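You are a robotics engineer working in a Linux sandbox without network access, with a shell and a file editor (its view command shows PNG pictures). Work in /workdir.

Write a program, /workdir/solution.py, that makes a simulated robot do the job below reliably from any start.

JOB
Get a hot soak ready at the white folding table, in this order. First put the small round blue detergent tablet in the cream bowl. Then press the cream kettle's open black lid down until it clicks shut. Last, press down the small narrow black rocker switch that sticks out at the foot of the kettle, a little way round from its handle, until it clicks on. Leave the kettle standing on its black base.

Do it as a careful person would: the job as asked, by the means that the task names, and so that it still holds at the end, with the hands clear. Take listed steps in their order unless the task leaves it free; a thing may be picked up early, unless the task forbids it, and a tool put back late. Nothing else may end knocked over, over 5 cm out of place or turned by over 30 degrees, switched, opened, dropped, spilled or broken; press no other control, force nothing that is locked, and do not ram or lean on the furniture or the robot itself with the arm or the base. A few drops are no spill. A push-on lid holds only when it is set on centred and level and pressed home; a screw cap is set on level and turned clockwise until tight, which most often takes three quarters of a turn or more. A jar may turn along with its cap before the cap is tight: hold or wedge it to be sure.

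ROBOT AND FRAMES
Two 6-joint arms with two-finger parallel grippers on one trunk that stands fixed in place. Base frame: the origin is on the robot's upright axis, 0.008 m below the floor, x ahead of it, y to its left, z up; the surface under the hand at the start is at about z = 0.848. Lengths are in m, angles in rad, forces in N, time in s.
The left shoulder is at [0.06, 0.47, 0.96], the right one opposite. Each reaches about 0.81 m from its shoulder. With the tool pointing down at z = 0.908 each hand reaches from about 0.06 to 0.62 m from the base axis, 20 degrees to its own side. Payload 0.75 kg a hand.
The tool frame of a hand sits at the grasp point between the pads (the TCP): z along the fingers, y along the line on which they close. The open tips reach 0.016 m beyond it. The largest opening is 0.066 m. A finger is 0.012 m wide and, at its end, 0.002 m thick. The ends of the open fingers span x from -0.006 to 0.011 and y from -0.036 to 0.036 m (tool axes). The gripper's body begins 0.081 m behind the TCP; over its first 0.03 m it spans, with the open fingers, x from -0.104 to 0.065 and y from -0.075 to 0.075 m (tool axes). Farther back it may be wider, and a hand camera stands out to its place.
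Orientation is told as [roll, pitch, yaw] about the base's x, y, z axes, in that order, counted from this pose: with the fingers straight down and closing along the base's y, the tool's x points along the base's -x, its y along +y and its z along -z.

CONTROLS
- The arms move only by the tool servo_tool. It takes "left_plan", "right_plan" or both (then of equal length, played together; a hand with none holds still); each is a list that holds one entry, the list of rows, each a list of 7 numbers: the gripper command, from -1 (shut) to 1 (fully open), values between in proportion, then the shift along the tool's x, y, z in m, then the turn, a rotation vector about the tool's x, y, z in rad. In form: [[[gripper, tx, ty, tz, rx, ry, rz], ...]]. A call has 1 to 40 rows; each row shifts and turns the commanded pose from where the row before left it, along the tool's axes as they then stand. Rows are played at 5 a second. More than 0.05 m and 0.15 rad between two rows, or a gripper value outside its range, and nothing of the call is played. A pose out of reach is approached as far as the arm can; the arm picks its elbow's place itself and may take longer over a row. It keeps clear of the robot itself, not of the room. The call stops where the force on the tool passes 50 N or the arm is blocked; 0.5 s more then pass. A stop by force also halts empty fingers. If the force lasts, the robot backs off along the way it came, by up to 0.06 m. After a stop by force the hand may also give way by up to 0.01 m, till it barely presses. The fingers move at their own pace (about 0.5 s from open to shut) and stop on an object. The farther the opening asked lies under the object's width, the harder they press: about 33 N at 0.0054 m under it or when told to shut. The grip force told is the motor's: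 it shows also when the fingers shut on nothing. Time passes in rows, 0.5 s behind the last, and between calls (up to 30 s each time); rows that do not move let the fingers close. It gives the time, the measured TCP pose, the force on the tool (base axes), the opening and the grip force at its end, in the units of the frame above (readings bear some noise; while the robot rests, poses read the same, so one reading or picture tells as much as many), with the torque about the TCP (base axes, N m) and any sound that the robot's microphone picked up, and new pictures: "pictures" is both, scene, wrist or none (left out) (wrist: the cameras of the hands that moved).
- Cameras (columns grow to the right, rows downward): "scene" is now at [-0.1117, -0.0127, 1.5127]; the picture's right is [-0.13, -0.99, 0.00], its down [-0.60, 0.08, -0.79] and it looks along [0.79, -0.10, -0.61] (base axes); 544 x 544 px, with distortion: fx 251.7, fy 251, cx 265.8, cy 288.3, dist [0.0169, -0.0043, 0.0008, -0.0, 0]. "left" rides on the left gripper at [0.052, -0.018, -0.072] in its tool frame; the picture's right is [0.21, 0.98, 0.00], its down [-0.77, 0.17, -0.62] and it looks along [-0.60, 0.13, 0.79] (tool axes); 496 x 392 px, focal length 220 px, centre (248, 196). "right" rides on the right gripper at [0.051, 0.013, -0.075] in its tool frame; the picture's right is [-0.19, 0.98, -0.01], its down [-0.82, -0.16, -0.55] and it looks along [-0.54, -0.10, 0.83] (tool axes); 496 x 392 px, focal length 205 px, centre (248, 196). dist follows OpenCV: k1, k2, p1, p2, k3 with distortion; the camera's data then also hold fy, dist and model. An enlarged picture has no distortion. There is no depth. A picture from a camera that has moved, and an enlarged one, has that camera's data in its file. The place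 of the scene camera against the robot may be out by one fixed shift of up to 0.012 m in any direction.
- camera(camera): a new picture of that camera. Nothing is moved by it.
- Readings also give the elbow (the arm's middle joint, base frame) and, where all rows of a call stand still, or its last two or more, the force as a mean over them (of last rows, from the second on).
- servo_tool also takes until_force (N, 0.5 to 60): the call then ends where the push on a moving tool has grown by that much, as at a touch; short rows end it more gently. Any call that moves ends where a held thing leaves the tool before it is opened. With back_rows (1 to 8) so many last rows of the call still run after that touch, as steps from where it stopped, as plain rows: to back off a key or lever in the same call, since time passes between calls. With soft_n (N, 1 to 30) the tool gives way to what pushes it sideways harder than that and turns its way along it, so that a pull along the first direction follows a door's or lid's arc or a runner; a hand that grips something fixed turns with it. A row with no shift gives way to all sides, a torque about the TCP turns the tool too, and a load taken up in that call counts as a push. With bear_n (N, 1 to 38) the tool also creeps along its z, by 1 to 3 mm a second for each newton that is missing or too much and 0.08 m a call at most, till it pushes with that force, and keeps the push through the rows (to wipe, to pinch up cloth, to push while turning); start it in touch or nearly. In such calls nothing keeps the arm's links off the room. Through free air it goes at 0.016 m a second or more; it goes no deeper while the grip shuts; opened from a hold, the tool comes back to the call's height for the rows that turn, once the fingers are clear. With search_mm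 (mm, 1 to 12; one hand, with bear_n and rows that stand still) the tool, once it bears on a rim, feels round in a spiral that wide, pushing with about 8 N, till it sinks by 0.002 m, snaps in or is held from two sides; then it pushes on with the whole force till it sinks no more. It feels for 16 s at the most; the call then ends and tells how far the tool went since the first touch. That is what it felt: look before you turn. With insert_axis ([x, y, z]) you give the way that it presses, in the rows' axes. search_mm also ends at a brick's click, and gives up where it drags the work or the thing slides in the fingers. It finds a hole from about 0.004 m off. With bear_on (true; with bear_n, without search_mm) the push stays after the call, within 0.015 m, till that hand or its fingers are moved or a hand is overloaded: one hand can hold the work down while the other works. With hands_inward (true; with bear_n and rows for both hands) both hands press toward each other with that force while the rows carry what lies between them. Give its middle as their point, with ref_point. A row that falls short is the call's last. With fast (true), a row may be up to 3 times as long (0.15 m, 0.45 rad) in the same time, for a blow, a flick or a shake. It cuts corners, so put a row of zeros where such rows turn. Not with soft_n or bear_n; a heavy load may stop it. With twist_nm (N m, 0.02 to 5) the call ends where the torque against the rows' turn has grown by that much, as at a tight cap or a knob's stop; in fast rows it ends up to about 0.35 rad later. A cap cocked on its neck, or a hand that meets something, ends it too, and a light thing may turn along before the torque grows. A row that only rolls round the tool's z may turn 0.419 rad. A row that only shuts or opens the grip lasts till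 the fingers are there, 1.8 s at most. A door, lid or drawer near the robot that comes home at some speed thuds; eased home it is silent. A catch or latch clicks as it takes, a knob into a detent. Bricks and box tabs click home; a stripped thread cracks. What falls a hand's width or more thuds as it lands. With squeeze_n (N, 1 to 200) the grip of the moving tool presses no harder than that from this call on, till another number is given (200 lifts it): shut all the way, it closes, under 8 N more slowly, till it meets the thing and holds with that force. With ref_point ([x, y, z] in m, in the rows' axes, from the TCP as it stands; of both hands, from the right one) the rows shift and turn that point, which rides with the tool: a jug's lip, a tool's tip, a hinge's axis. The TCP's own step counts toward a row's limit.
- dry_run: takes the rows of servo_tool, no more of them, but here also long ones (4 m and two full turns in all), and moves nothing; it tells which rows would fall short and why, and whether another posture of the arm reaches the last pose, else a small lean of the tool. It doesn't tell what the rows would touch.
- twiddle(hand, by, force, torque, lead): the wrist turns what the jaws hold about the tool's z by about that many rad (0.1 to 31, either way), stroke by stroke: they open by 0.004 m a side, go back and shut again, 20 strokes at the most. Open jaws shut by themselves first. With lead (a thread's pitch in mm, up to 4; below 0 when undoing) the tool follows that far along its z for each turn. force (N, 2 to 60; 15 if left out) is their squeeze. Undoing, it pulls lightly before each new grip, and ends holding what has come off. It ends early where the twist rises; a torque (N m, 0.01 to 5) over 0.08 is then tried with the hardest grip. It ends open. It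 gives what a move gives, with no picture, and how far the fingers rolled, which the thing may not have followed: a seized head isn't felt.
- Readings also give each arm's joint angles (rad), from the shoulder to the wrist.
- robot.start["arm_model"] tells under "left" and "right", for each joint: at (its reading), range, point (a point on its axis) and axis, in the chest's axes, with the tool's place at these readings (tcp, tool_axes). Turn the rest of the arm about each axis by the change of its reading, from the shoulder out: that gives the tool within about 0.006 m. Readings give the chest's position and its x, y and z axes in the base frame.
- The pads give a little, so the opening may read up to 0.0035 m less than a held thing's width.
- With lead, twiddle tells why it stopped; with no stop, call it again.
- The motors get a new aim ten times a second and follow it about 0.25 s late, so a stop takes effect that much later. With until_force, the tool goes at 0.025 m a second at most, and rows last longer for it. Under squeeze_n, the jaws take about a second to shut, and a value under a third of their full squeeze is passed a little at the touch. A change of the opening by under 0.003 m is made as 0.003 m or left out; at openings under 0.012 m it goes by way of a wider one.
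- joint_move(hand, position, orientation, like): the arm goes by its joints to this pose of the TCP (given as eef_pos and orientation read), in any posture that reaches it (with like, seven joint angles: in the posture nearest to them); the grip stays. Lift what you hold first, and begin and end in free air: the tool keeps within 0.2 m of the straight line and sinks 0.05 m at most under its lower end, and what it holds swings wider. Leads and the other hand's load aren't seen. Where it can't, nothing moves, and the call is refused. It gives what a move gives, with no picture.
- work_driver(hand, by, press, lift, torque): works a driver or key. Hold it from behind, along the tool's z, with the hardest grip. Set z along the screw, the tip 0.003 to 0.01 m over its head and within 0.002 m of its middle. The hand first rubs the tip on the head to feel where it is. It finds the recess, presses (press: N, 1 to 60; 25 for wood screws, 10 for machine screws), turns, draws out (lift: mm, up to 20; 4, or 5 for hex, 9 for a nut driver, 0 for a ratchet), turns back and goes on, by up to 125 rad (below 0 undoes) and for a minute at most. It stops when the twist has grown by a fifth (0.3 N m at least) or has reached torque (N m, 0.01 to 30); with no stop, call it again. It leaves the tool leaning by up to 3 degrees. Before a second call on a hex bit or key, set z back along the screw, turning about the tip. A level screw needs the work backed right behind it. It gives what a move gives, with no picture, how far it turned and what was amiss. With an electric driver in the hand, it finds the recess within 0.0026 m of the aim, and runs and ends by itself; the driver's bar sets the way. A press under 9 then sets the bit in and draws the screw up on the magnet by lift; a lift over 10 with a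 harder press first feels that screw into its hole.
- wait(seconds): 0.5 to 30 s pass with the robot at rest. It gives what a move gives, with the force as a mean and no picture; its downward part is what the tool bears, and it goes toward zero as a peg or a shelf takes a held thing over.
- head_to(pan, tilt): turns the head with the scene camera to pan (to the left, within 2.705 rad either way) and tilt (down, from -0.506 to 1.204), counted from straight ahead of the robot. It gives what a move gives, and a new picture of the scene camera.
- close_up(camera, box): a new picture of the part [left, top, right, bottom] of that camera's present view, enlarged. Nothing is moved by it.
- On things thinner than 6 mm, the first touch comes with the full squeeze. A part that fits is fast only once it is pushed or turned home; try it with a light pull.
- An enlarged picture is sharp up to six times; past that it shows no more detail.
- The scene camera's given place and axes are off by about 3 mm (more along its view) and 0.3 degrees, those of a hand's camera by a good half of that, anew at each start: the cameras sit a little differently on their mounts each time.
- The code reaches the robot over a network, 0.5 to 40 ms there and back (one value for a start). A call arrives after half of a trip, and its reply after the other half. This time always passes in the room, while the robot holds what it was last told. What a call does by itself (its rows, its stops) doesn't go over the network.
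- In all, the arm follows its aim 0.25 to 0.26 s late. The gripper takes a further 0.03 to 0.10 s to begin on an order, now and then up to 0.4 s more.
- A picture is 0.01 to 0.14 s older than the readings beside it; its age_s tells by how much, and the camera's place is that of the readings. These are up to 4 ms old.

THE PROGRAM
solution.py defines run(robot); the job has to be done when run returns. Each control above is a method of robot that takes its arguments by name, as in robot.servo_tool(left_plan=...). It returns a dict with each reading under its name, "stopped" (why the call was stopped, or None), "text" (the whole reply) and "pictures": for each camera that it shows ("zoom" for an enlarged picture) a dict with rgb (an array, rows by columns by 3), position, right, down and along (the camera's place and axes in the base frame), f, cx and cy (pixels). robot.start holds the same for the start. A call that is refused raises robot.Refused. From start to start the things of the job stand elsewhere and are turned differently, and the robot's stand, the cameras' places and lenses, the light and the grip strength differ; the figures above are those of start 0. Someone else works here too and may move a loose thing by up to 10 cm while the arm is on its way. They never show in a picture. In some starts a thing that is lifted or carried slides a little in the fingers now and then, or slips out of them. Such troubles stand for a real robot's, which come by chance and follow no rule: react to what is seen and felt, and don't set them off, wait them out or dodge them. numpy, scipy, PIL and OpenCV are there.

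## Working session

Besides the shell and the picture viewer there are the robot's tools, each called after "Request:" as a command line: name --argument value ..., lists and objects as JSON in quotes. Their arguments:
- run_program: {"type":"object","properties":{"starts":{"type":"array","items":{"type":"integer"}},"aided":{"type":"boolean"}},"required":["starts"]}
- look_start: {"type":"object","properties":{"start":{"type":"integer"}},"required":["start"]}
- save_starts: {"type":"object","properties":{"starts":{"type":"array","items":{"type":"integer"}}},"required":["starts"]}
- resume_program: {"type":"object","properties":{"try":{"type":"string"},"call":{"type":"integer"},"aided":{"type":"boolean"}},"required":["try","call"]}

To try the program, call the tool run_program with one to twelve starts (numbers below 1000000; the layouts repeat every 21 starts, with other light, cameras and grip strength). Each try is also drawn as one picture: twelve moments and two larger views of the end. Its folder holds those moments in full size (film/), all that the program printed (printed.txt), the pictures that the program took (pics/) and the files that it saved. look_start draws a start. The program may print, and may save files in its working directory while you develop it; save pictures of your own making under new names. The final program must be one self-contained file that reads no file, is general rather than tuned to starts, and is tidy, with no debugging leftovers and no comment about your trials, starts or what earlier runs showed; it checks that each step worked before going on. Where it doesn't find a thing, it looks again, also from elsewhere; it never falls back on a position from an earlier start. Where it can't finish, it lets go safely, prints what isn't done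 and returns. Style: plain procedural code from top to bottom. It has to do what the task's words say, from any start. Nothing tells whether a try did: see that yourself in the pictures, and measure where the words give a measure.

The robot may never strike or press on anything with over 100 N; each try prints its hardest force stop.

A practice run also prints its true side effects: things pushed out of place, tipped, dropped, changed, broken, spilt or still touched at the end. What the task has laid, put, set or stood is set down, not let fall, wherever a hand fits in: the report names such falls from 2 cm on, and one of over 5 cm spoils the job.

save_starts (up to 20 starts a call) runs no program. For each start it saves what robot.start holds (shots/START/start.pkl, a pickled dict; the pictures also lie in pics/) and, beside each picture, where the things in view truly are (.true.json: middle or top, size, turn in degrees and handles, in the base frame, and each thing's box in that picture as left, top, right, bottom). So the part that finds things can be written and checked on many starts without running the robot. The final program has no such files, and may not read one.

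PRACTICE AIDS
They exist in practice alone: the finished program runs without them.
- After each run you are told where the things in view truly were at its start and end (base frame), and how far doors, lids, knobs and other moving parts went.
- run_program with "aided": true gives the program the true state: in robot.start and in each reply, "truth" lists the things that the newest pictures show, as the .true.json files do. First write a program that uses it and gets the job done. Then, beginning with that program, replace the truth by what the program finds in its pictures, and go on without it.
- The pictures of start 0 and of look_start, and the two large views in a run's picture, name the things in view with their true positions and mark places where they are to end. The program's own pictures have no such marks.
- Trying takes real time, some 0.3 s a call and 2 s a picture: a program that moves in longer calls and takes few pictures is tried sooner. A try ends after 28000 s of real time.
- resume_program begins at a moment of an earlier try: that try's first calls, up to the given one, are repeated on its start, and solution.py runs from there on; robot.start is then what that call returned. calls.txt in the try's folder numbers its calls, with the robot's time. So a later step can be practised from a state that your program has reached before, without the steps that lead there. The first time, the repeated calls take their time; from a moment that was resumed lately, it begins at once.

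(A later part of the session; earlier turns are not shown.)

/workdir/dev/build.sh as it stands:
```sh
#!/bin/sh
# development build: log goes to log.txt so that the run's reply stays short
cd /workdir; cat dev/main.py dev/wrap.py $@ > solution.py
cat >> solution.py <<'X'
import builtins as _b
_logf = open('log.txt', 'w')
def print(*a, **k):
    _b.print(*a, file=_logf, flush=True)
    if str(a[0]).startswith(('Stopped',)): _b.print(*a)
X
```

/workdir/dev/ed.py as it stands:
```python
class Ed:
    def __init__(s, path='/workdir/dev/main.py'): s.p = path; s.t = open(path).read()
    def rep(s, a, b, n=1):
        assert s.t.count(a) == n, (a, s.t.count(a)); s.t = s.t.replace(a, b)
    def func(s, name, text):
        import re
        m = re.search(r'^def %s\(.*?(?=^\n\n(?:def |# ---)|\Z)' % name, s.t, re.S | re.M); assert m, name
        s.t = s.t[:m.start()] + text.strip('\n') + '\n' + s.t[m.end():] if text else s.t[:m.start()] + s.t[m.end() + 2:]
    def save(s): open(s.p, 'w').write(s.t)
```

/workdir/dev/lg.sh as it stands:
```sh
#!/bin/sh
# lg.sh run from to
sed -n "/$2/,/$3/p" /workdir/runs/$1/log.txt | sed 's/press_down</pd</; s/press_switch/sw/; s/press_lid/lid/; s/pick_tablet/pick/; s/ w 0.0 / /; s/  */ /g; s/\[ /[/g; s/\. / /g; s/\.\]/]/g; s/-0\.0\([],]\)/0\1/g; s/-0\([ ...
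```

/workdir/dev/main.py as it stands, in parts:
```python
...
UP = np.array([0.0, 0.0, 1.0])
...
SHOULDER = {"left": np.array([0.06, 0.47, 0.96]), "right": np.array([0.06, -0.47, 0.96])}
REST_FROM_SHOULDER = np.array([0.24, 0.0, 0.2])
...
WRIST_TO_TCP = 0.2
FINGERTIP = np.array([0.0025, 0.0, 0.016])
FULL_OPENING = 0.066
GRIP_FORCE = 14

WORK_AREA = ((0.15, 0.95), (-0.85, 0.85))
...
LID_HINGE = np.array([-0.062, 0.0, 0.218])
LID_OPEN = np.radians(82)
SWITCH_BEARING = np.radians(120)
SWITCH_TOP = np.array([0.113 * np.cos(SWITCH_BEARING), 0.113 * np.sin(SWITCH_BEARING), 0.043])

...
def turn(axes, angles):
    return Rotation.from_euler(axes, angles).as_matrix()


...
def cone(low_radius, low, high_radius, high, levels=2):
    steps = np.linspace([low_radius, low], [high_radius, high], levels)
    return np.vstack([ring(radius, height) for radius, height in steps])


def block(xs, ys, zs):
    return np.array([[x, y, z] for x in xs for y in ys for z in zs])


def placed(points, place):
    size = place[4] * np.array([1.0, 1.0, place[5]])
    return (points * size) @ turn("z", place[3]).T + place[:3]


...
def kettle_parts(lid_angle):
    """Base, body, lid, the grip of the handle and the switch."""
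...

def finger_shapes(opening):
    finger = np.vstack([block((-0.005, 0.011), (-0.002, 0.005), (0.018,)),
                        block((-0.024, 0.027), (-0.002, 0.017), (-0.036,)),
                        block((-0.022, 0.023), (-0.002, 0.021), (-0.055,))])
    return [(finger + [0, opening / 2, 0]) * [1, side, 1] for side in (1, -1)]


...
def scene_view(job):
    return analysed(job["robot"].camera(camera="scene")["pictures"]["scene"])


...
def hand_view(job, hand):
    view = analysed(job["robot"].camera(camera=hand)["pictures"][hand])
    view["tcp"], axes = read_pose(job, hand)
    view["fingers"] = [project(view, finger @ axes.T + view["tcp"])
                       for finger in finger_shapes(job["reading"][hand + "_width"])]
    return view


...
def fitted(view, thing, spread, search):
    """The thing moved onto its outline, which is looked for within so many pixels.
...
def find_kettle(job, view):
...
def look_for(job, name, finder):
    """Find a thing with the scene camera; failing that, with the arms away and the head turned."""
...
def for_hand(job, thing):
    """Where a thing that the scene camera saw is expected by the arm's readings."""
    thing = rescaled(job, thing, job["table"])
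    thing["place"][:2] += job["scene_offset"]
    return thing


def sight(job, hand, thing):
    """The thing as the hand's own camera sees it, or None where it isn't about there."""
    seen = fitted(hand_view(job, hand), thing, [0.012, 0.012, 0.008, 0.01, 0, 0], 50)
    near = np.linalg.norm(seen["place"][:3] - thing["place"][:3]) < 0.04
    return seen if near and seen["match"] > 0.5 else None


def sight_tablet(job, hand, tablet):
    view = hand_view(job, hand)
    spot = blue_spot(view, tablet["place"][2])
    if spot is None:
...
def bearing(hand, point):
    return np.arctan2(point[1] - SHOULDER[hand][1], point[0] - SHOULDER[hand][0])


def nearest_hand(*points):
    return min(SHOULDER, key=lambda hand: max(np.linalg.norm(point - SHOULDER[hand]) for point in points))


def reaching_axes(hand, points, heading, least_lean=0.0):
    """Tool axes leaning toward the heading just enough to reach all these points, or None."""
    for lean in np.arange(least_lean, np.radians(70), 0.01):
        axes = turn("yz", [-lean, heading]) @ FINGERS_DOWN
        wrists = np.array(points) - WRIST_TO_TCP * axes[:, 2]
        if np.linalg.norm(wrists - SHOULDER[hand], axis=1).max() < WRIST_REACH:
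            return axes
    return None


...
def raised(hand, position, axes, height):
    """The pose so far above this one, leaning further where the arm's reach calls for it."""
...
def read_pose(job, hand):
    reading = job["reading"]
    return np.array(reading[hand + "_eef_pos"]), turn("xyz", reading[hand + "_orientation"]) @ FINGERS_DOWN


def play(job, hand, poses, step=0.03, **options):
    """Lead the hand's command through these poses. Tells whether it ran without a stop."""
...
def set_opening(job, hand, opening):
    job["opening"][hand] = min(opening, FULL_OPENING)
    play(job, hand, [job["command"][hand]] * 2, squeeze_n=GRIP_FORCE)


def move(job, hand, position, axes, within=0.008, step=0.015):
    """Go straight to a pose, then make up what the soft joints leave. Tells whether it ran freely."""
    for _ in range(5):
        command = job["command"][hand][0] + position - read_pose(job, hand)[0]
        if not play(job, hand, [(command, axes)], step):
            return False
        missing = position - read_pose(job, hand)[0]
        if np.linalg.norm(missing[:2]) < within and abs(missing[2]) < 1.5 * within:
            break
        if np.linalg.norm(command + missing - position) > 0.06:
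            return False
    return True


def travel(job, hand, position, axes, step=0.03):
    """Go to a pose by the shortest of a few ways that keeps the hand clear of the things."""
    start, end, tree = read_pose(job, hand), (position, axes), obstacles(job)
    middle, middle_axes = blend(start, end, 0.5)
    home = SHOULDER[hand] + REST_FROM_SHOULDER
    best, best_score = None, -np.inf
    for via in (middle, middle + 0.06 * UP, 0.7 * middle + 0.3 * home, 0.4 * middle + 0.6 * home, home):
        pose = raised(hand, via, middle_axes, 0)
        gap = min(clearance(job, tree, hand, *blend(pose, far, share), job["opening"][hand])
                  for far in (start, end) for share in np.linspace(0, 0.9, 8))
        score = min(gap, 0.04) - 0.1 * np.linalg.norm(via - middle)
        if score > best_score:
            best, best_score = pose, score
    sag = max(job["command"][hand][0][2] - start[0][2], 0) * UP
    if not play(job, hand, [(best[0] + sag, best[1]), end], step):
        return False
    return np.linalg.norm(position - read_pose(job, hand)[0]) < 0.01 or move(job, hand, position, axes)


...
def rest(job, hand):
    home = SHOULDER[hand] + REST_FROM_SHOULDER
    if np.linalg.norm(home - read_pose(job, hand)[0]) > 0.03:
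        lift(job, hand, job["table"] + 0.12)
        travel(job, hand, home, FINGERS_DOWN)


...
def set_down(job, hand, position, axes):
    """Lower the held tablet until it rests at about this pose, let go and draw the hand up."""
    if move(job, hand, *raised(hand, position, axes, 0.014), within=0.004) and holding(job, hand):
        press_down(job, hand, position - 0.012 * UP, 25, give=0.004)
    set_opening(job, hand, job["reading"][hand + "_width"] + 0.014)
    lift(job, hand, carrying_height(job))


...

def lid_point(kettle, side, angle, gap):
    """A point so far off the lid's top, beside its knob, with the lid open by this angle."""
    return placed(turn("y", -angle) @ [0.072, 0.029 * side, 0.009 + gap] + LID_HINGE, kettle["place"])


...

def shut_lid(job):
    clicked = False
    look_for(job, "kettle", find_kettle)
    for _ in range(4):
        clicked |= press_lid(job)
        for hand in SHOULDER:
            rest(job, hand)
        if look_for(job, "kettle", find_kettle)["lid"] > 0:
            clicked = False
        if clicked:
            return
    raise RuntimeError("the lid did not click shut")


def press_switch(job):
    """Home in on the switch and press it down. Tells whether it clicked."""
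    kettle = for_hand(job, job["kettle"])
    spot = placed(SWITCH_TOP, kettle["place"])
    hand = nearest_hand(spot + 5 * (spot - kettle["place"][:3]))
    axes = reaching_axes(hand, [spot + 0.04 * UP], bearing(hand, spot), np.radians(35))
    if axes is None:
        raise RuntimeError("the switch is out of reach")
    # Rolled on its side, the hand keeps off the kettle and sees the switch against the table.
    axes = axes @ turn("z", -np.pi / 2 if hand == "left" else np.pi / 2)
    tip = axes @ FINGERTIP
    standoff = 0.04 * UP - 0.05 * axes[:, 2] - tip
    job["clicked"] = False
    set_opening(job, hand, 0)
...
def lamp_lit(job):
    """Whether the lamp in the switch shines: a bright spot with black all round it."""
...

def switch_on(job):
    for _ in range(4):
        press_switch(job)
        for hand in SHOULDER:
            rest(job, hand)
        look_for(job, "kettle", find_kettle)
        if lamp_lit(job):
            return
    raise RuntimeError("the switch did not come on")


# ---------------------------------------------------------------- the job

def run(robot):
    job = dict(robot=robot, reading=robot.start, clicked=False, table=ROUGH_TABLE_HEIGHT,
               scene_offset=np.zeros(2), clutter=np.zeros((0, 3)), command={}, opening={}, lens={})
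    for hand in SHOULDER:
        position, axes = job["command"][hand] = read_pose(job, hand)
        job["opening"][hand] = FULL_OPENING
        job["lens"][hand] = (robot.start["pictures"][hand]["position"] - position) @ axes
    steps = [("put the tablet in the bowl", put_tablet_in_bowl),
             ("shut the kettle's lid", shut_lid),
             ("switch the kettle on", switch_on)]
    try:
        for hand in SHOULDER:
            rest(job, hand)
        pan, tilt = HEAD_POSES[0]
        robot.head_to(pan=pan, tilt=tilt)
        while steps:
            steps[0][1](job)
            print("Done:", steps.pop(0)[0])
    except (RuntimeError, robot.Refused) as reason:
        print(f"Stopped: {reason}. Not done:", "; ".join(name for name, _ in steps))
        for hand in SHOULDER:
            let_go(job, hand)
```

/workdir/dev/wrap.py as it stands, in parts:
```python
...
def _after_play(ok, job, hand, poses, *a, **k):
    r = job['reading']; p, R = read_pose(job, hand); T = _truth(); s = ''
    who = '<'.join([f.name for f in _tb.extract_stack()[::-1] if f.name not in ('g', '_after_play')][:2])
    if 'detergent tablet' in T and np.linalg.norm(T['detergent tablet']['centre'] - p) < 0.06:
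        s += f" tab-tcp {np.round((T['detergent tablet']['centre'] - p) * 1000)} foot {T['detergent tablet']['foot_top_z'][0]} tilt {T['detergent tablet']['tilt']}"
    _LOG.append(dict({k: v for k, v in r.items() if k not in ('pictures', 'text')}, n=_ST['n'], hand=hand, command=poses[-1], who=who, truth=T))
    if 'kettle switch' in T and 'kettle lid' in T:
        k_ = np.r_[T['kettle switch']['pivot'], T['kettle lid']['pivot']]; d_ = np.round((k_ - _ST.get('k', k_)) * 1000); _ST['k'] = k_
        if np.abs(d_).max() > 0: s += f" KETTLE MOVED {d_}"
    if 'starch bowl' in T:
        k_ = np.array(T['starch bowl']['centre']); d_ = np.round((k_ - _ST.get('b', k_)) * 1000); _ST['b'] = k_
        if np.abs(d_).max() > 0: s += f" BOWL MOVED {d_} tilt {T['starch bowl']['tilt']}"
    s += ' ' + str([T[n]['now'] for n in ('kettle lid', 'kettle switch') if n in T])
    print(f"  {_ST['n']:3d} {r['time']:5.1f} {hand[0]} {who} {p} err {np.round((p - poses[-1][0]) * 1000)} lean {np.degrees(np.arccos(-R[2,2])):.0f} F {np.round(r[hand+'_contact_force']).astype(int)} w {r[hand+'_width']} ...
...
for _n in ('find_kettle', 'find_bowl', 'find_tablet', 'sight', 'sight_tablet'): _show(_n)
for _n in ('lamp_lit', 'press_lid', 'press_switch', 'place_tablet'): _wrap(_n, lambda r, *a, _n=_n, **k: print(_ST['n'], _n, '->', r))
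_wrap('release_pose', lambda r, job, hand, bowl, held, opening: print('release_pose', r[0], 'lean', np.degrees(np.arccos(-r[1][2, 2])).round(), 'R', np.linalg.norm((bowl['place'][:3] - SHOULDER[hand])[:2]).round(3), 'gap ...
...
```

View /workdir/dev/m.png

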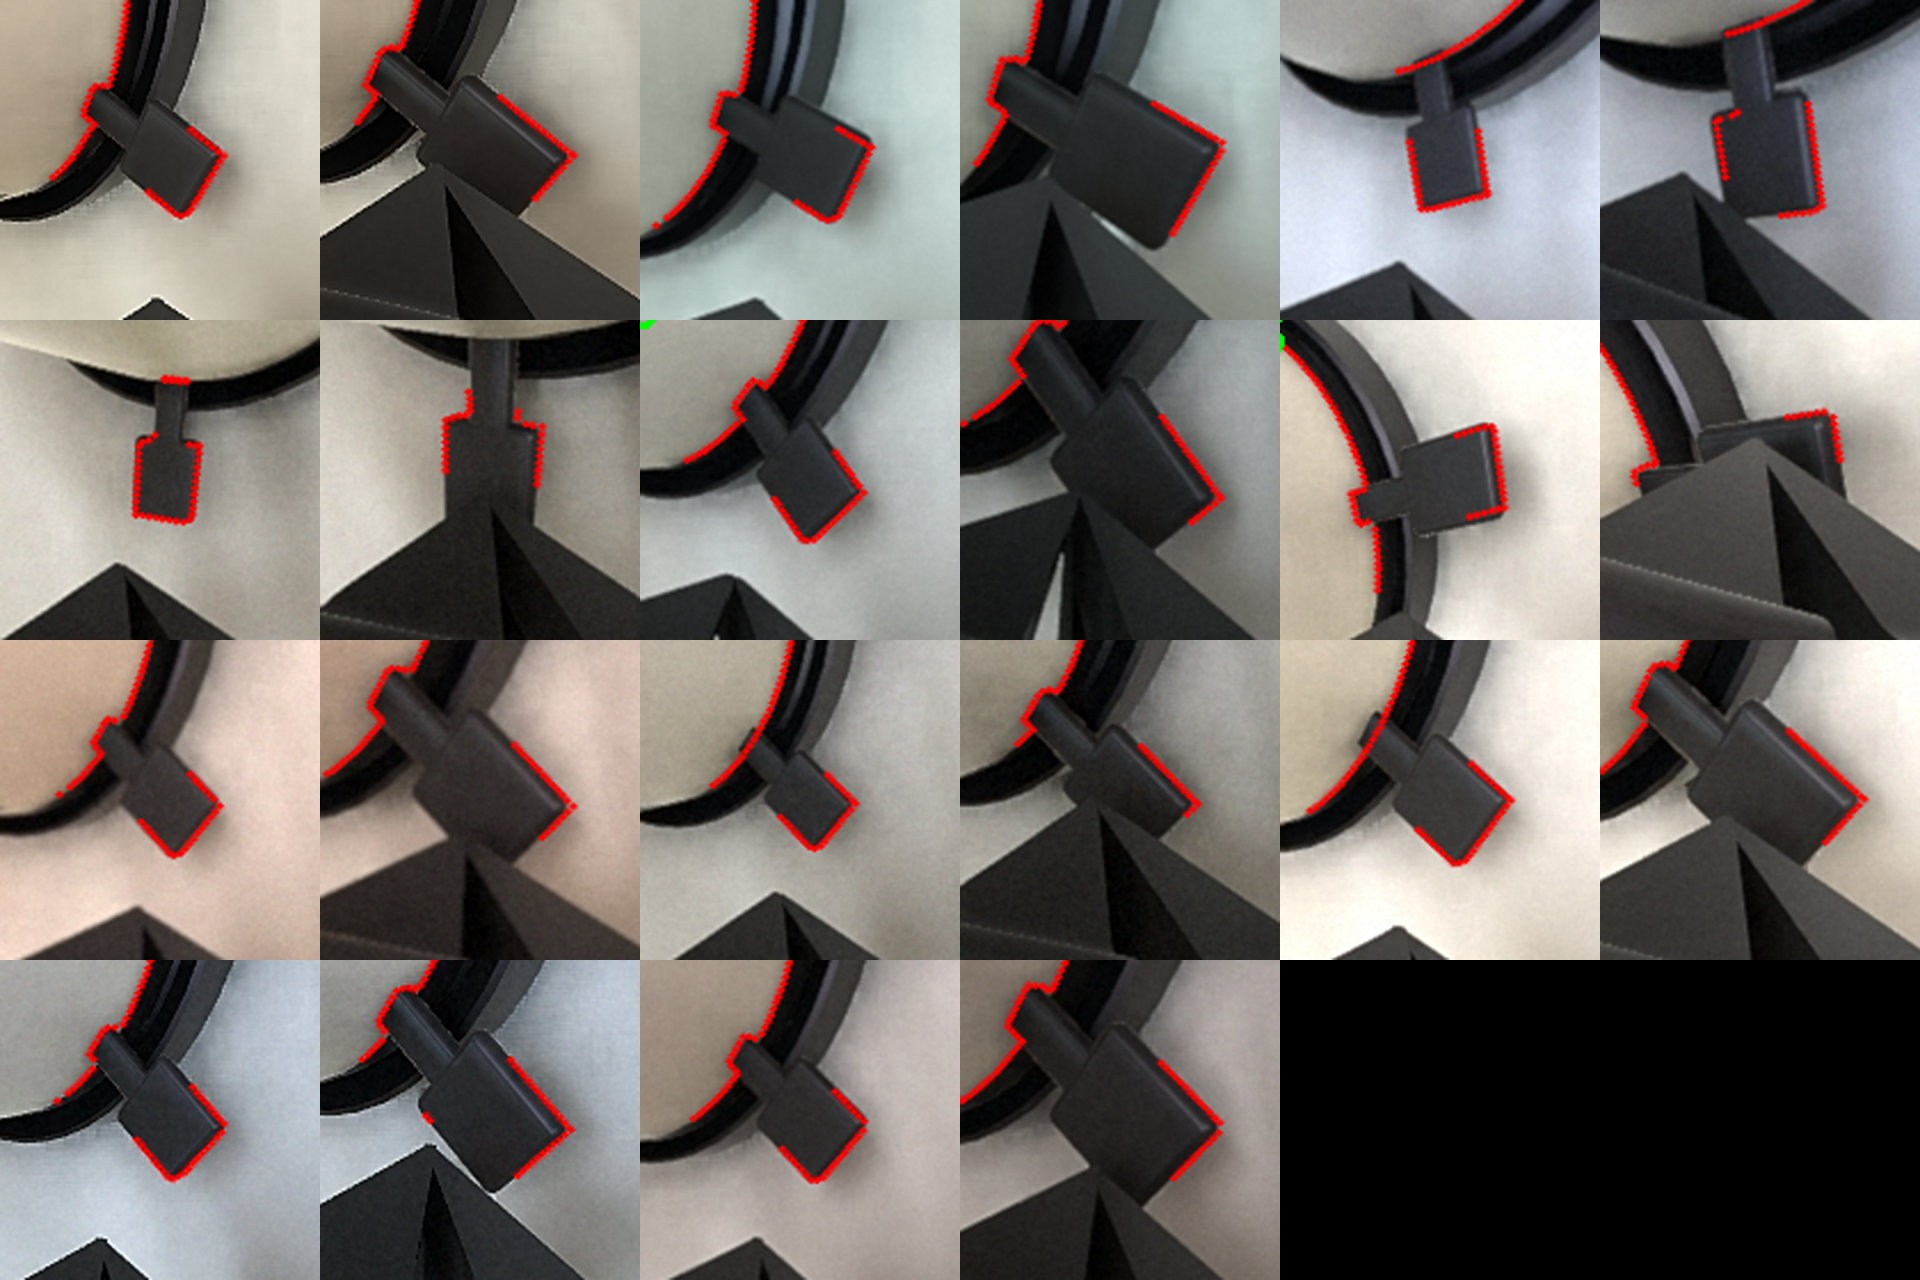

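```bash
cd /workdir && python - <<'E'
import sys; sys.path.insert(0,'/workdir/dev')
from ed import Ed
e=Ed()
e.rep('''GRIP_FORCE = 14
''','''JOINT_STIFFNESS = np.array([190.0, 320.0, 130.0])  # shoulder, elbow and wrist, N m per rad
GRIP_FORCE, TOUCH_FORCE, HOLD_FORCE, PRESS_FORCE = 14, 11, 22, 47
''')
e.rep('''LID_OPEN = np.radians(82)
''','''LID_OPEN = np.radians(82)
LID_FRONT, LID_BACK = np.array([0.087, 0.026, 0.008]), np.array([0.042, 0.025, 0.008])
''')
e.rep('0.113 * np.cos(SWITCH_BEARING), 0.113 * np.sin','0.115 * np.cos(SWITCH_BEARING), 0.115 * np.sin')
e.rep('''def finger_shapes(''','''def switch_parts():
    """The kettle's foot with the switch. The base counts as unknown, as the kettle has play on it."""
    neck = block((0.079, 0.1), (-0.0047, 0.0047), (0.036, 0.0417))
    paddle = block((0.1, 0.127), (-0.0107, 0.0107), (0.035, 0.0427))
    return [(cone(0.098, 0, 0.098, 0.0234), np.nan), (cone(0.079, 0.0234, 0.079, 0.0328), 1),
            (cone(0.0794, 0.0328, 0.079, 0.06), 0),
            (neck @ turn("z", SWITCH_BEARING).T, 1), (paddle @ turn("z", SWITCH_BEARING).T, 1)]


def finger_shapes(''')
e.func('sight','''
def sight(job, hand, thing):
    """The thing as the hand's own camera sees it, or None where it isn't about there."""
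    view = hand_view(job, hand)
    guesses = [dict(thing, place=thing["place"] + np.r_[depth * view["along"], 0, 0, 0]) for depth in (0, -0.012, 0.012)]
    fits = [fitted(view, guess, [0.012, 0.012, 0.008, 0.01, 0, 0], 50) for guess in guesses]
    seen = next(fit for fit in fits if fit["match"] > max(other["match"] for other in fits) - 0.05)
    near = np.linalg.norm(seen["place"][:3] - thing["place"][:3]) < 0.035
    return seen if near and seen["match"] > 0.55 else None
''')
e.func('move','''
def move(job, hand, position, axes, within=0.008, step=0.015):
    """Go straight to a pose, then make up what the soft joints leave. Tells whether it ran freely."""
    missing = position - read_pose(job, hand)[0]
    for _ in range(5):
        command = job["command"][hand][0] + missing
        if np.linalg.norm(command - position) > 0.06 or not play(job, hand, [(command, axes)], step):
            return False
        missing = position - read_pose(job, hand)[0]
        missing[2] *= abs(missing[2]) > 1.5 * within
        if np.linalg.norm(missing) < within:
            break
    return True
''')
e.func('press_down','''
def yielding(job, hand):
    """The shift and turn by which the command has to lead the soft arm to press straight down, per m of depth."""
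    position, axes = read_pose(job, hand)
    joints = np.array([SHOULDER[hand], job["reading"][hand + "_elbow"], position - WRIST_TO_TCP * axes[:, 2]])
    turns = np.cross(position + axes @ FINGERTIP - joints, -UP) / JOINT_STIFFNESS[:, None]
    shift = np.cross(turns, position - joints).sum(0)
    return shift / -shift[2], turns.sum(0) / -shift[2]


def press_down(job, hand, lowest, force):
    """Sink in small steps toward the lowest point. Tells whether a click or this force came before it."""
    command, axes = job["command"][hand]
    shift, swing = yielding(job, hand)
    step, sunk, lead = 0.003, 0.003, 0.0
    job["clicked"] = False
    while not job["clicked"] and (lead < 0.004 or job["reading"][hand + "_contact_force"][2] < force):
        position = read_pose(job, hand)[0]
        if position[2] < lowest[2] or lead > 0.16:
            return False
        if sunk > step / 2:
            command = command + np.r_[np.clip(0.5 * (lowest - position)[:2], -0.001, 0.001), 0]
        job["unloaded"][hand] = command, axes
        pose = command + lead * shift - step * UP, Rotation.from_rotvec(lead * swing).as_matrix() @ axes
        if not play(job, hand, [pose]):
            break
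        sunk = min(position[2] - read_pose(job, hand)[0][2], lead + step)
        command, lead = command - sunk * UP, lead + step - sunk
    return True


def ease_off(job, hand, rise=0.0):
    """Take the force of a press away, and then draw the hand up by about so much."""
    if hand in job["unloaded"]:
        command, axes = job["unloaded"].pop(hand)
        play(job, hand, [(command, axes), raised(hand, command, axes, rise)], step=0.015)
''')
e.rep('''    home = SHOULDER[hand] + REST_FROM_SHOULDER
    if np.linalg.norm(home''','''    home = SHOULDER[hand] + REST_FROM_SHOULDER
    ease_off(job, hand, 0.05)
    if np.linalg.norm(home''')
e.rep('''        press_down(job, hand, position - 0.012 * UP, 25, give=0.004)
''','''        press_down(job, hand, position - 0.012 * UP, TOUCH_FORCE)
        ease_off(job, hand)
''')
e.func('lid_point','''
def lid_point(kettle, hand, spot, gap, angle=0.0):
    """The point so far off a spot on this hand's side of the lid, with the lid open by this angle."""
    point = spot * [1, np.sign(SHOULDER[hand][1]), 1] + gap * UP
    return placed(turn("y", -angle) @ point + LID_HINGE, kettle["place"])


def confirm_kettle(job, hand, kettle):
    """The kettle as seen from the hand that has come up to it, or None if it isn't there any more."""
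    seen = sight(job, hand, kettle)
    again = find_kettle(job, scene_view(job))
    if again is None:
        return seen
    stayed = np.linalg.norm(again["place"][:2] - job["kettle"]["place"][:2]) < 0.015
    return (seen or kettle) if stayed else None


def bear_on_lid(job, hand, kettle, spot, axes, force):
    """Press on a spot of the lowered lid. Tells whether it clicked or bore this force."""
    tip = axes @ FINGERTIP
    move(job, hand, lid_point(kettle, hand, spot, 0.02) - tip, axes, within=0.005)
    return job["clicked"] or press_down(job, hand, lid_point(kettle, hand, spot, -0.025) - tip, force)
''')
e.func('press_lid','''
def press_lid(job, hand):
    """Swing the lid down with the shut fingers and press it home. Tells whether it clicked."""
    kettle = for_hand(job, job["kettle"])
    angles = np.linspace(max(kettle["lid"], 0.5), 0.5, 7)
    arc = [lid_point(kettle, hand, LID_FRONT - [0.012, 0, 0], 0, angle) for angle in angles]
    above = lid_point(kettle, hand, LID_FRONT, 0.04)
    axes = reaching_axes(hand, arc + [above], bearing(hand, above), np.radians(35))
    if axes is None:
        raise RuntimeError("the lid is out of reach")
    tip = axes @ FINGERTIP
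    job["opening"][hand] = FULL_OPENING
    if not travel(job, hand, lid_point(kettle, hand, LID_FRONT, 0.1, angles[0]) - tip, axes):
        return False
    seen = confirm_kettle(job, hand, kettle)
    if seen is None:
        return False
    set_opening(job, hand, 0)
    job["clicked"] = False
    offset = seen["place"][:3] - kettle["place"][:3]
    if play(job, hand, [(point + offset - tip, axes) for point in arc], step=0.008):
        kettle = sight(job, hand, dict(seen, parts=kettle_parts(0))) or seen
        bear_on_lid(job, hand, kettle, LID_FRONT, axes, PRESS_FORCE)
    return job["clicked"]
''')
e.func('shut_lid','''
def shut_lid(job):
    clicked = False
    look_for(job, "kettle", find_kettle)
    for _ in range(4):
        hand = nearest_hand(job["kettle"]["place"][:3])
        clicked |= press_lid(job, hand)
        rest(job, hand)
        if look_for(job, "kettle", find_kettle)["lid"] > 0:
            clicked = False
        if clicked:
            return
    raise RuntimeError("the lid did not click shut")


def hold_kettle(job, hand):
    """Bear on the shut lid, so that a stiff switch can't tip the kettle. Tells whether it is held."""
    kettle = for_hand(job, job["kettle"])
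    above = lid_point(kettle, hand, LID_BACK, 0.06)
    axes = reaching_axes(hand, [above], bearing(hand, above), np.radians(35))
    if axes is None:
        return False
    job["opening"][hand] = 0
    kettle = confirm_kettle(job, hand, kettle) if travel(job, hand, above - axes @ FINGERTIP, axes) else None
    job["clicked"] = False
    return kettle is not None and bear_on_lid(job, hand, kettle, LID_BACK, axes, HOLD_FORCE)
''')
e.func('press_switch','''
def press_switch(job, hand, force):
    """Home in on the switch and press it down, till it clicks or bears this force."""
    kettle = dict(for_hand(job, job["kettle"]), parts=switch_parts())
    spot = placed(SWITCH_TOP, kettle["place"])
    axes = reaching_axes(hand, [spot + 0.04 * UP], bearing(hand, spot), np.radians(35))
    if axes is None:
        raise RuntimeError("the switch is out of reach")
    # Rolled on its side, the hand keeps off the kettle and sees the switch against the table.
    axes = axes @ turn("z", -np.pi / 2 if hand == "left" else np.pi / 2)
    tip = axes @ FINGERTIP
    standoff = 0.04 * UP - 0.05 * axes[:, 2] - tip
    job["opening"][hand] = 0
    if not travel(job, hand, spot + standoff, axes):
        return
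    for attempt in range(4):
        kettle = sight(job, hand, kettle)
        if kettle is None:
            break
        shift = np.linalg.norm((placed(SWITCH_TOP, kettle["place"]) - spot)[:2])
        spot = placed(SWITCH_TOP, kettle["place"])
        if attempt > 0 and shift < 0.008:
            move(job, hand, spot + 0.015 * UP - tip, axes, within=0.005)
            press_down(job, hand, spot - 0.02 * UP - tip, force)
            ease_off(job, hand, 0.04)
            break
        move(job, hand, spot + 0.03 * UP - tip, axes, within=0.005)
    move(job, hand, spot + standoff, axes, within=0.015)
''')
e.func('switch_on','''
def switch_on(job):
    for attempt in range(4):
        place = job["kettle"]["place"]
        hand = nearest_hand(placed(6 * SWITCH_TOP, place))
        helper = "right" if hand == "left" else "left"
        if hold_kettle(job, helper):
            press_switch(job, hand, PRESS_FORCE)
        elif attempt > 1:
            press_switch(job, hand, HOLD_FORCE)
        rest(job, hand)
        rest(job, helper)
        look_for(job, "kettle", find_kettle)
        if lamp_lit(job):
            return
    raise RuntimeError("the switch did not come on")
''')
e.rep('np.radians(70), 0.01)','np.radians(85), 0.01)')
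e.rep('command={}, opening={}, lens={})','command={}, unloaded={}, opening={}, lens={})')
e.save()
w=Ed('/workdir/dev/wrap.py')
w.rep("('lamp_lit', 'press_lid',","('lamp_lit', 'hold_kettle', 'press_lid',")
w.rep("    s += ' ' + str(","    o_ = 'left' if hand == 'right' else 'right'\n    if o_ in job['unloaded']: s += f\" other {np.round(r[o_+'_contact_force']).astype(int)}\"\n    s += ' ' + str(")
w.save()
E
sh dev/build.sh; dev/lg.sh 008_start6 'find_kettle' 'Done: put' | sed '/Done: put/q'
```

```text
3 find_kettle black: [0.5672 0.0881 0.84 0.0737 1.0209 0.9994] turn [0 0 0] match 0.88 lid 1.4 edge None ERR sw [15 3 0] hinge [13 5 2]
5 find_bowl cream: [0.7627 -0.1558 0.84 0 1.0101 1.0039] turn [0 0 0] match 0.75 lid 0.0 edge None 
7 find_tablet blue: [0.4453 -0.3389 0.84 0.0401 0.9123 0.9832] turn [0 0 0] match 1.00 lid 0.0 edge False ERR [17 -3 -1] size [0.032, 0.031, 0.017]
 9 4.7 r travel<pick<put_table [0.4455 -0.3415 0.9805] err [-2 -3 1] lean 0 fz -2.6 w 0.0551 [81.8, 0.0]
10 sight_tablet blue: [0.4246 -0.3459 0.8454 0.0123 0.9123 1 ] turn [0.2 2.3 0 ] match 1.00 lid 0.0 edge False ERR [-3 -10 4] size [0.032, 0.031, 0.017]
 11 6.3 r move<pick<put_tablet_ [0.4304 -0.3429 0.9205] err [1 -1 4] lean 1 fz 6.6 w 0.0551 [81.8, 0.0]
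 12 7.0 r move<pick<put_tablet_ [0.4268 -0.3441 0.9152] err [1 0 2] lean 0 fz 4.8 w 0.0551 [81.8, 0.0]
13 sight_tablet blue: [0.4295 -0.3433 0.8424 -0.038 0.9049 1 ] turn [-0.5 -0.7 0.1] match 1.00 lid 0.0 edge False ERR [2 -7 1] size [0.032, 0.031, 0.017]
 14 8.0 r move<pick<put_tablet_ [0.4323 -0.3423 0.8892] err [2 0 5] lean 1 fz 6.7 w 0.0551 tab-tcp [-4 6 -39] foot 0.841 tilt 0 [81.8, 0.0]
15 sight_tablet blue: [0.4299 -0.3404 0.8416 -0.0186 0.909 1 ] turn [0.5 -1.7 0.1] match 1.00 lid 0.0 edge False ERR [2 -4 1] size [0.032, 0.031, 0.017]
 16 9.0 r move<pick<put_tablet_ [0.4325 -0.3404 0.863 ] err [2 -1 4] lean 1 fz 5.3 w 0.0551 tab-tcp [-5 4 -13] foot 0.841 tilt 0 [81.8, 0.0]
17 sight_tablet blue: [0.4295 -0.339 0.8417 -0.0609 0.9101 1 ] turn [2.1 -3.6 0.2] match 0.98 lid 0.0 edge False ERR [1 -3 1] size [0.032, 0.031, 0.017]
 18 11.2 r set_opening<pick<put_ [0.4322 -0.3398 0.8615] err [2 0 3] lean 0 fz 6.1 w 0.0313 tab-tcp [-4 1 -12] foot 0.841 tilt 0 [81.8, 0.0]
release_pose [0.0053 0.0022 0.0293] lean 60.0 R 0.754 gap -0.0029
 19 13.7 r move<lift<place_tablet<put_t [0.4295 -0.3402 0.9512] err [-1 -1 -14] lean 2 fz -9.3 w 0.0313 tab-tcp [-5 1 -11] foot 0.931 tilt 2 [81.8, 0.0]
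 20 14.6 r move<lift<place_tablet<put_t [0.432 -0.3392 0.9693] err [-1 0 -14] lean 2 fz -8.0 w 0.0313 tab-tcp [-5 1 -11] foot 0.949 tilt 2 [81.8, 0.0]
 21 19.1 r travel<place_tablet<put_tabl [0.751 -0.1578 0.9638] err [-1 -2 -5] lean 59 fz -0.1 w 0.0307 tab-tcp [8 -5 -6] foot 0.936 tilt 59 [81.8, 0.0]
23 find_bowl cream: [0.7616 -0.1553 0.8416 0 1.0091 0.9955] turn [0 0 0] match 0.54 lid 0.0 edge None ERR [19 4 1] size [0.14, 0.14, 0.076]
24 sight cream: [0.7468 -0.1507 0.8357 0 1.0077 1.0039] turn [1.7 -1 0 ] match 0.58 lid 0.0 edge None ERR [4 8 -5] size [0.14, 0.14, 0.076]
 25 21.1 r move<set_down<place_tablet<p [0.756 -0.1478 0.8984] err [3 -2 15] lean 61 fz 10.2 w 0.0307 tab-tcp [9 -5 -5] foot 0.87 tilt 61 [81.8, 0.0]
 26 22.1 r move<set_down<place_tablet<p [0.757 -0.147 0.9001] err [8 0 36] lean 63 fz 17.7 w 0.0307 tab-tcp [10 -6 -5] foot 0.873 tilt 63 [81.8, 0.0]
 27 23.0 r move<set_down<place_tablet<p [0.7563 -0.1472 0.9027] err [12 1 59] lean 66 fz 25.2 w 0.0307 tab-tcp [10 -6 -5] foot 0.876 tilt 66 [81.8, 0.0]
 28 28.7 r set_opening<set_down<place_t [0.7561 -0.1462 0.9046] err [12 2 61] lean 66 fz 25.5 w 0.0391 tab-tcp [3 -14 -42] foot 0.847 tilt 92 [81.8, 0.0]
 29 30.2 r move<lift<set_down<place_tab [0.747 -0.1499 0.9006] err [3 -1 -7] lean 63 fz 1.7 w 0.0418 tab-tcp [8 -10 -29] foot 0.855 tilt 100 [81.8, 0.0]
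 30 31.7 r move<lift<set_down<place_tab [0.7538 -0.146 0.9553] err [1 -1 -20] lean 61 fz -3.6 w 0.0447 [81.8, 0.0]
 31 32.4 r move<lift<set_down<place_tab [0.7554 -0.1449 0.9757] err [0 0 -13] lean 62 fz -3.4 w 0.0447 [81.8, 0.0]
32 sight_tablet: None last match 0.58
32 place_tablet -> False
 33 37.0 r travel<rest<let_go<put_table [0.3056 -0.4688 1.155 ] err [6 1 -5] lean 1 fz 2.8 w 0.0447 [81.8, 0.0]
35 find_kettle black: [0.5658 0.0878 0.8416 0.073 1.019 0.9987] turn [0 0 0] match 0.88 lid 1.4 edge None ERR sw [14 2 1] hinge [12 5 3]
37 find_bowl cream: [0.7495 -0.1654 0.8416 0 1.0088 1.0011] turn [0 0 0] match 0.82 lid 0.0 edge None 
39 find_tablet blue: [0.789 -0.1695 0.8416 4.3001 0.6547 0.986 ] turn [0 0 0] match 0.80 lid 0.0 edge True ERR [38 -6 -3] size [0.032, 0.031, 0.017]
Done: put the tablet in the bowl
```

Request:
run_program --starts '[3,5,6,4]' --aided true

```text
start 3: the program ran to its end; ended at 131 s after 138 calls; force stops 0; side effects: none; picture: runs/010_start3/film.png
truly, at the start (base frame, m): detergent tablet middle [0.392, -0.419, 0.844], turned 23.0 degrees; starch bowl top [0.553, -0.291, 0.839], turned -118.0 degrees; kettle lid middle [0.516, -0.031, 1.088], turned to 81.8 degrees (shut 0.0, open 82.0); kettle switch middle [0.518, 0.059, 0.87], turned to -0.0 degrees (shut 0.0, open 14.0); flat basin stopper middle [0.307, -0.221, 0.848], turned 87.0 degrees; kettle middle [0.536, -0.032, 0.941], turned 177.0 degrees; starch bowl middle [0.554, -0.291, 0.872], turned -118.0 degrees
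truly, at the end (base frame, m): detergent tablet middle [0.555, -0.296, 0.848], turned 8.0 degrees; starch bowl top [0.554, -0.288, 0.839], turned -116.0 degrees; kettle lid middle [0.562, -0.035, 1.034], turned to -0.0 degrees (shut 0.0, open 82.0); kettle switch middle [0.52, 0.057, 0.861], turned to 14.0 degrees (shut 0.0, open 14.0); flat basin stopper middle [0.307, -0.221, 0.848], turned 87.0 degrees; starch bowl middle [0.554, -0.288, 0.872], turned -116.0 degrees
truly, parts that move: kettle lid turns from 0 (shut) to 82 (open) degrees: 81.8 at the start, -0 to 81.8 on the way, -0 at the end; kettle switch turns from 0 (shut) to 14 (open) degrees: -0 at the start, -0 to 14 on the way, 14 at the end

start 5: the program ran to its end; ended at 141 s after 151 calls; force stops 0; side effects: none; picture: runs/010_start5/film.png
truly, at the start (base frame, m): detergent tablet middle [0.294, -0.265, 0.84], turned 164.0 degrees; kettle lid middle [0.496, 0.008, 1.089], turned to 81.8 degrees (shut 0.0, open 82.0); kettle switch middle [0.496, 0.101, 0.867], turned to -0.0 degrees (shut 0.0, open 14.0); starch bowl middle [0.488, -0.265, 0.869], turned -72.0 degrees
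truly, at the end (base frame, m): detergent tablet middle [0.486, -0.269, 0.844], turned 147.0 degrees; starch bowl top [0.488, -0.265, 0.835], turned -72.0 degrees; kettle lid middle [0.544, 0.006, 1.035], turned to -0.0 degrees (shut 0.0, open 82.0); kettle switch middle [0.499, 0.099, 0.858], turned to 14.0 degrees (shut 0.0, open 14.0); starch bowl middle [0.488, -0.265, 0.869], turned -72.0 degrees
truly, parts that move: kettle lid turns from 0 (shut) to 82 (open) degrees: 81.8 at the start, -0 to 81.8 on the way, -0 at the end; kettle switch turns from 0 (shut) to 14 (open) degrees: -0 at the start, -0 to 14 on the way, 14 at the end

start 6: the program ran to its end; ended at 48 s after 54 calls; force stops 0; side effects: none; picture: runs/010_start6/film.png
truly, at the start (base frame, m): detergent tablet middle [0.428, -0.336, 0.85], turned -40.0 degrees; kettle lid middle [0.5, 0.078, 1.119], turned to 81.8 degrees (shut 0.0, open 82.0); kettle switch middle [0.49, 0.176, 0.88], turned to 0.0 degrees (shut 0.0, open 14.0)
truly, at the end (base frame, m): kettle lid middle [0.5, 0.078, 1.119], turned to 81.8 degrees (shut 0.0, open 82.0); kettle switch middle [0.49, 0.176, 0.88], turned to 0.0 degrees (shut 0.0, open 14.0)
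truly, parts that move: kettle lid turns from 0 (shut) to 82 (open) degrees: 81.8 at the start, 81.8 to 81.8 on the way, 81.8 at the end; kettle switch turns from 0 (shut) to 14 (open) degrees: 0 at the start, 0 to 0 on the way, 0 at the end
Stopped: the tablet is nowhere to be seen. Not done: put the tablet in the bowl; shut the kettle's lid; switch the kettle on

start 4: the program ran to its end; ended at 145 s after 156 calls; force stops 0; side effects: none; picture: runs/010_start4/film.png
truly, at the start (base frame, m): detergent tablet middle [0.555, -0.383, 0.854], turned 66.0 degrees; kettle lid middle [0.511, 0.037, 1.12], turned to 81.8 degrees (shut 0.0, open 82.0); kettle switch middle [0.508, 0.135, 0.884], turned to 0.0 degrees (shut 0.0, open 14.0)
truly, at the end (base frame, m): detergent tablet middle [0.578, -0.174, 0.858], turned 93.0 degrees; kettle lid middle [0.561, 0.039, 1.062], turned to -0.0 degrees (shut 0.0, open 82.0); kettle switch middle [0.507, 0.135, 0.874], turned to 14.0 degrees (shut 0.0, open 14.0)
truly, parts that move: kettle lid turns from 0 (shut) to 82 (open) degrees: 81.8 at the start, -0 to 81.8 on the way, -0 at the end; kettle switch turns from 0 (shut) to 14 (open) degrees: 0 at the start, 0 to 14 on the way, 14 at the end
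```

```bash
cd /workdir && dev/lg.sh 010_start3 'Done: put' 'cpu' | awk '!/pd</ || NR%3==0 || /HEARD|MOVED/'; echo; for s in 4 5; do dev/lg.sh 010_start$s 'Done: put' 'cpu' | grep -B1 "HEARD"; done
```

```text
Done: put the tablet in the bowl
38 find_kettle black: [0.5648 -0.0304 0.8413 -0.0441 0.9084 1.0061] turn [0 0 0] match 0.87 lid 1.4 ERR sw [1 -1 7] hinge [1 3 7]
 39 37.2 r travel<lid [0.4103 -0.0614 1.1438] err [-3 -3 -3] lean 42 F [-9 -12 -7] w 0.0659 [81.8, 0]
40 sight black: [0.5698 -0.0398 0.8346 -0.0449 0.9084 1.0061] turn [-1.4 -1.5 2 ] match 0.68 lid 1.4 ERR sw [6 -10 0] hinge [5 -6 0]
42 find_kettle black: [0.5648 -0.0304 0.8413 -0.044 0.9096 1.0051] turn [0 0 0] match 0.78 lid 1.4 ERR sw [1 -1 7] hinge [0 3 7]
 43 41.0 r set_opening<lid [0.4108 -0.0607 1.1449] err [-2 -2 -2] lean 43 F [-6 -10 -5] [81.8, 0]
 44 46.5 r lid<shut_lid [0.5582 -0.0704 1.0848] err [-3 -1 -2] lean 42 F [-19 -14 -8] KETTLE MOVED [0 0 0 1 0 0] [3.1, 0]
45 sight black: [0.5698 -0.0391 0.8387 -0.0448 0.9084 1.0061] turn [-2.1 0.8 0.1] match 1.00 lid 1.4 ERR sw [6 -9 4] hinge [5 -6 4]
 46 47.7 r move<bear_on_lid [0.585 -0.0677 1.0782] err [-3 0 0] lean 43 F [-23 -17 -11] [3.1, 0]
 49 49.9 r pd<bear_on_lid [0.5861 -0.0679 1.0599] err [1 2 -10] lean 42 F [20 17 12] [2.9, 0]
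 52 52.0 r pd<bear_on_lid [0.5863 -0.0697 1.0596] err [2 1 -1] lean 43 F [10 7 7] [2.7, 0]
 55 54.2 r pd<bear_on_lid [0.5856 -0.0703 1.0596] err [1 0 8] lean 42 F [9 5 12] [2.7, 0]
 58 56.3 r pd<bear_on_lid [0.5862 -0.0717 1.0592] err [1 -2 17] lean 42 F [7 4 14] [2.6, 0]
 59 57.0 r pd<bear_on_lid [0.586 -0.0721 1.0592] err [1 -2 20] lean 42 F [-16 -13 0] KETTLE MOVED [0 0 0 -1 0 0] [2.5, 0]
 61 58.5 r pd<bear_on_lid [0.5873 -0.0718 1.0587] err [2 -2 25] lean 42 F [-15 -12 3] [2.4, 0]
 64 60.7 r pd<bear_on_lid [0.5876 -0.072 1.0583] err [2 -2 34] lean 42 F [-15 -12 6] [2.2, 0]
 67 62.9 r pd<bear_on_lid [0.5892 -0.0727 1.0579] err [3 -3 42] lean 42 F [-2 -2 16] [2.0, 0]
 69 64.3 r pd<bear_on_lid [0.59 -0.0735 1.0553] err [4 -4 46] lean 42 F [-15 -12 11] [0, 0] HEARD:click
69 lid -> True
 70 66.4 r ease_off<rest [0.5849 -0.0714 1.1172] err [1 -1 0] lean 45 F [-23 -17 -13] [0, 0]
 71 70.6 r travel<rest [0.3055 -0.4693 1.159 ] err [6 1 -1] lean 1 F [11 1 8] [0, 0]
73 find_kettle black: [0.5649 -0.0304 0.8413 -0.0457 0.9095 1.0066] turn [0 0 0] match 0.90 lid 0.0 ERR sw [1 -1 7] hinge [1 3 7]
Done: shut the kettle's lid
 74 74.9 r travel<hold_kettle [0.5377 -0.0686 1.1159] err [-1 -6 -1] lean 37 F [-21 -18 -14] [0, 0]
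75 sight black: [0.5713 -0.0399 0.835 -0.0458 0.9095 1.0066] turn [-2.3 -1.9 0.6] match 0.89 lid 0.0 ERR sw [7 -10 0] hinge [7 -6 1]
77 find_kettle black: [0.5649 -0.0305 0.8413 -0.0456 0.9101 1.0055] turn [0 0 0] match 0.90 lid 0.0 ERR sw [1 -1 7] hinge [1 3 7]
 78 77.0 r move<bear_on_lid [0.5463 -0.0605 1.0744] err [-1 0 -1] lean 37 F [8 7 9] [0, 0]
 79 77.7 r move<bear_on_lid [0.5485 -0.0655 1.06 ] err [2 2 -16] lean 36 F [20 17 9] [0, 0]
 80 78.4 r move<bear_on_lid [0.5471 -0.0671 1.0691] err [3 1 -21] lean 36 F [-5 -4 -11] [0, 0]
 82 79.8 r pd<bear_on_lid [0.5477 -0.0663 1.0653] err [4 2 -19] lean 36 F [22 18 10] [0, 0]
 85 82.0 r pd<bear_on_lid [0.5461 -0.0675 1.0577] err [3 1 -18] lean 36 F [23 19 10] [0, 0]
 88 84.1 r pd<bear_on_lid [0.546 -0.0675 1.0578] err [3 1 -8] lean 36 F [11 8 4] [0, 0]
 91 86.3 r pd<bear_on_lid [0.5458 -0.0678 1.0577] err [2 0 0] lean 36 F [9 7 6] [0, 0]
 94 88.5 r pd<bear_on_lid [0.5451 -0.0684 1.058 ] err [1 -1 10] lean 35 F [-16 -14 -4] KETTLE MOVED [0 -1 0 0 0 0] [0, 0]
 97 90.7 r pd<bear_on_lid [0.5452 -0.0684 1.0579] err [1 -1 19] lean 35 F [-12 -11 1] [0, 0]
 100 92.8 r pd<bear_on_lid [0.5453 -0.0683 1.0577] err [1 -1 27] lean 35 F [12 9 23] [0, 0]
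100 hold_kettle -> True
 101 96.5 l travel<sw [0.4869 0.0888 0.9713] err [-2 4 -3] lean 34 F [-12 11 -1] other [13 10 23] [0, 0]
102 sight black: [0.5655 -0.033 0.8374 -0.0469 0.9095 1.0066] turn [-1.3 0.3 1.3] match 0.98 lid 0.0 ERR sw [1 -2 3] hinge [1 1 3]
 103 98.2 l move<sw [0.5124 0.066 0.9188] err [-2 2 -4] lean 34 F [-14 12 1] other [10 10 24] [0, 0]
104 sight black: [0.566 -0.0297 0.8355 -0.0478 0.9095 1.0066] turn [-0.4 0.4 1.2] match 1.00 lid 0.0 ERR sw [2 1 1] hinge [2 4 1]
 105 99.3 l move<sw [0.5163 0.0682 0.9097] err [1 -1 2] lean 35 F [3 -3 5] other [13 10 24] [0, 0]
 108 101.5 l pd<sw [0.5133 0.0706 0.8998] err [1 -1 1] lean 35 F [3 -4 6] other [12 9 22] [0, 0]
 111 103.6 l pd<sw [0.5128 0.0723 0.8921] err [1 0 3] lean 35 F [2 -2 6] other [13 10 22] [0, 0]
 114 105.8 l pd<sw [0.5138 0.0717 0.8882] err [2 0 8] lean 35 F [-9 9 7] other [10 7 22] [0, 0.2]
 117 107.9 l pd<sw [0.5142 0.0715 0.888 ] err [4 -1 17] lean 35 F [-2 2 13] other [10 7 20] [0, 0.3]
 120 110.1 l pd<sw [0.5143 0.0715 0.8877] err [6 -3 25] lean 35 F [-14 13 15] other [9 6 19] [0, 0.5]
 123 112.2 l pd<sw [0.5144 0.0713 0.8878] err [8 -5 34] lean 35 F [-12 10 20] other [10 7 20] [0, 0.6]
 126 114.4 l pd<sw [0.5149 0.0712 0.8876] err [10 -6 43] lean 35 F [-13 11 27] other [10 7 19] [0, 0.7]
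 129 116.5 l pd<sw [0.5143 0.0717 0.8787] err [11 -7 43] lean 34 F [-10 10 27] other [8 6 18] [0, 14.0] HEARD:click
 130 118.4 l ease_off<sw [0.5105 0.0746 0.8965] err [-2 4 -30] lean 32 F [-1 0 -9] other [6 5 20] [0, 14.0]
 131 120.1 l move<sw [0.4944 0.0873 0.9712] err [1 1 -28] lean 32 F [1 1 -9] other [8 4 20] [0, 14.0]
131 sw -> None
 132 123.9 l travel<rest [0.3038 0.4682 1.1514] err [4 -2 -9] lean 1 F [2 0 -8] other [7 5 19] [0, 14.0]
 133 126.1 r ease_off<rest [0.5445 -0.0701 1.1298] err [1 -2 -1] lean 38 F [-20 -17 -14] [0, 14.0]
 134 129.9 r travel<rest [0.3045 -0.4709 1.1576] err [5 -1 -2] lean 1 F [11 1 8] [0, 14.0]
136 find_kettle black: [0.565 -0.0313 0.8413 -0.0541 0.9102 1.0054] turn [0 0 0] match 0.83 lid 0.0 ERR sw [1 0 17] hinge [1 3 7]
138 lamp_lit -> True
Done: switch the kettle on
cpu 7.2

 89 80.7 l pd<bear_on_lid [0.5779 0.0679 1.088 ] err [-3 1 69] lean 46 F [-22 18 17] [1.7, 0.0]
 90 81.4 l pd<bear_on_lid [0.5781 0.0679 1.0856] err [-3 1 70] lean 45 F [-24 18 17] [0, 0.0] HEARD:click
--
 146 131.1 l pd<sw [0.5019 0.1459 0.8969] err [2 -1 6] lean 34 F [4 -1 8] other [4 5 23] [0, 5.1]
 147 131.8 l pd<sw [0.5006 0.1464 0.8917] err [1 0 4] lean 34 F [4 -2 6] other [4 5 22] [0, 14.0] HEARD:click
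 75 68.0 l pd<bear_on_lid [0.5707 0.0387 1.0617] err [1 0 57] lean 45 F [-21 17 15] [1.9, 0]
 76 68.8 l pd<bear_on_lid [0.5712 0.0387 1.059 ] err [1 0 57] lean 44 F [-22 19 14] [0, 0] HEARD:click
--
 141 125.4 l pd<sw [0.4919 0.1108 0.884 ] err [12 -9 41] lean 35 F [-4 4 28] other [-17 -16 12] [0, 0.9]
 142 126.1 l pd<sw [0.4908 0.1118 0.875 ] err [12 -9 35] lean 34 F [-7 5 22] other [-16 -16 13] [0, 14.0] HEARD:click
```

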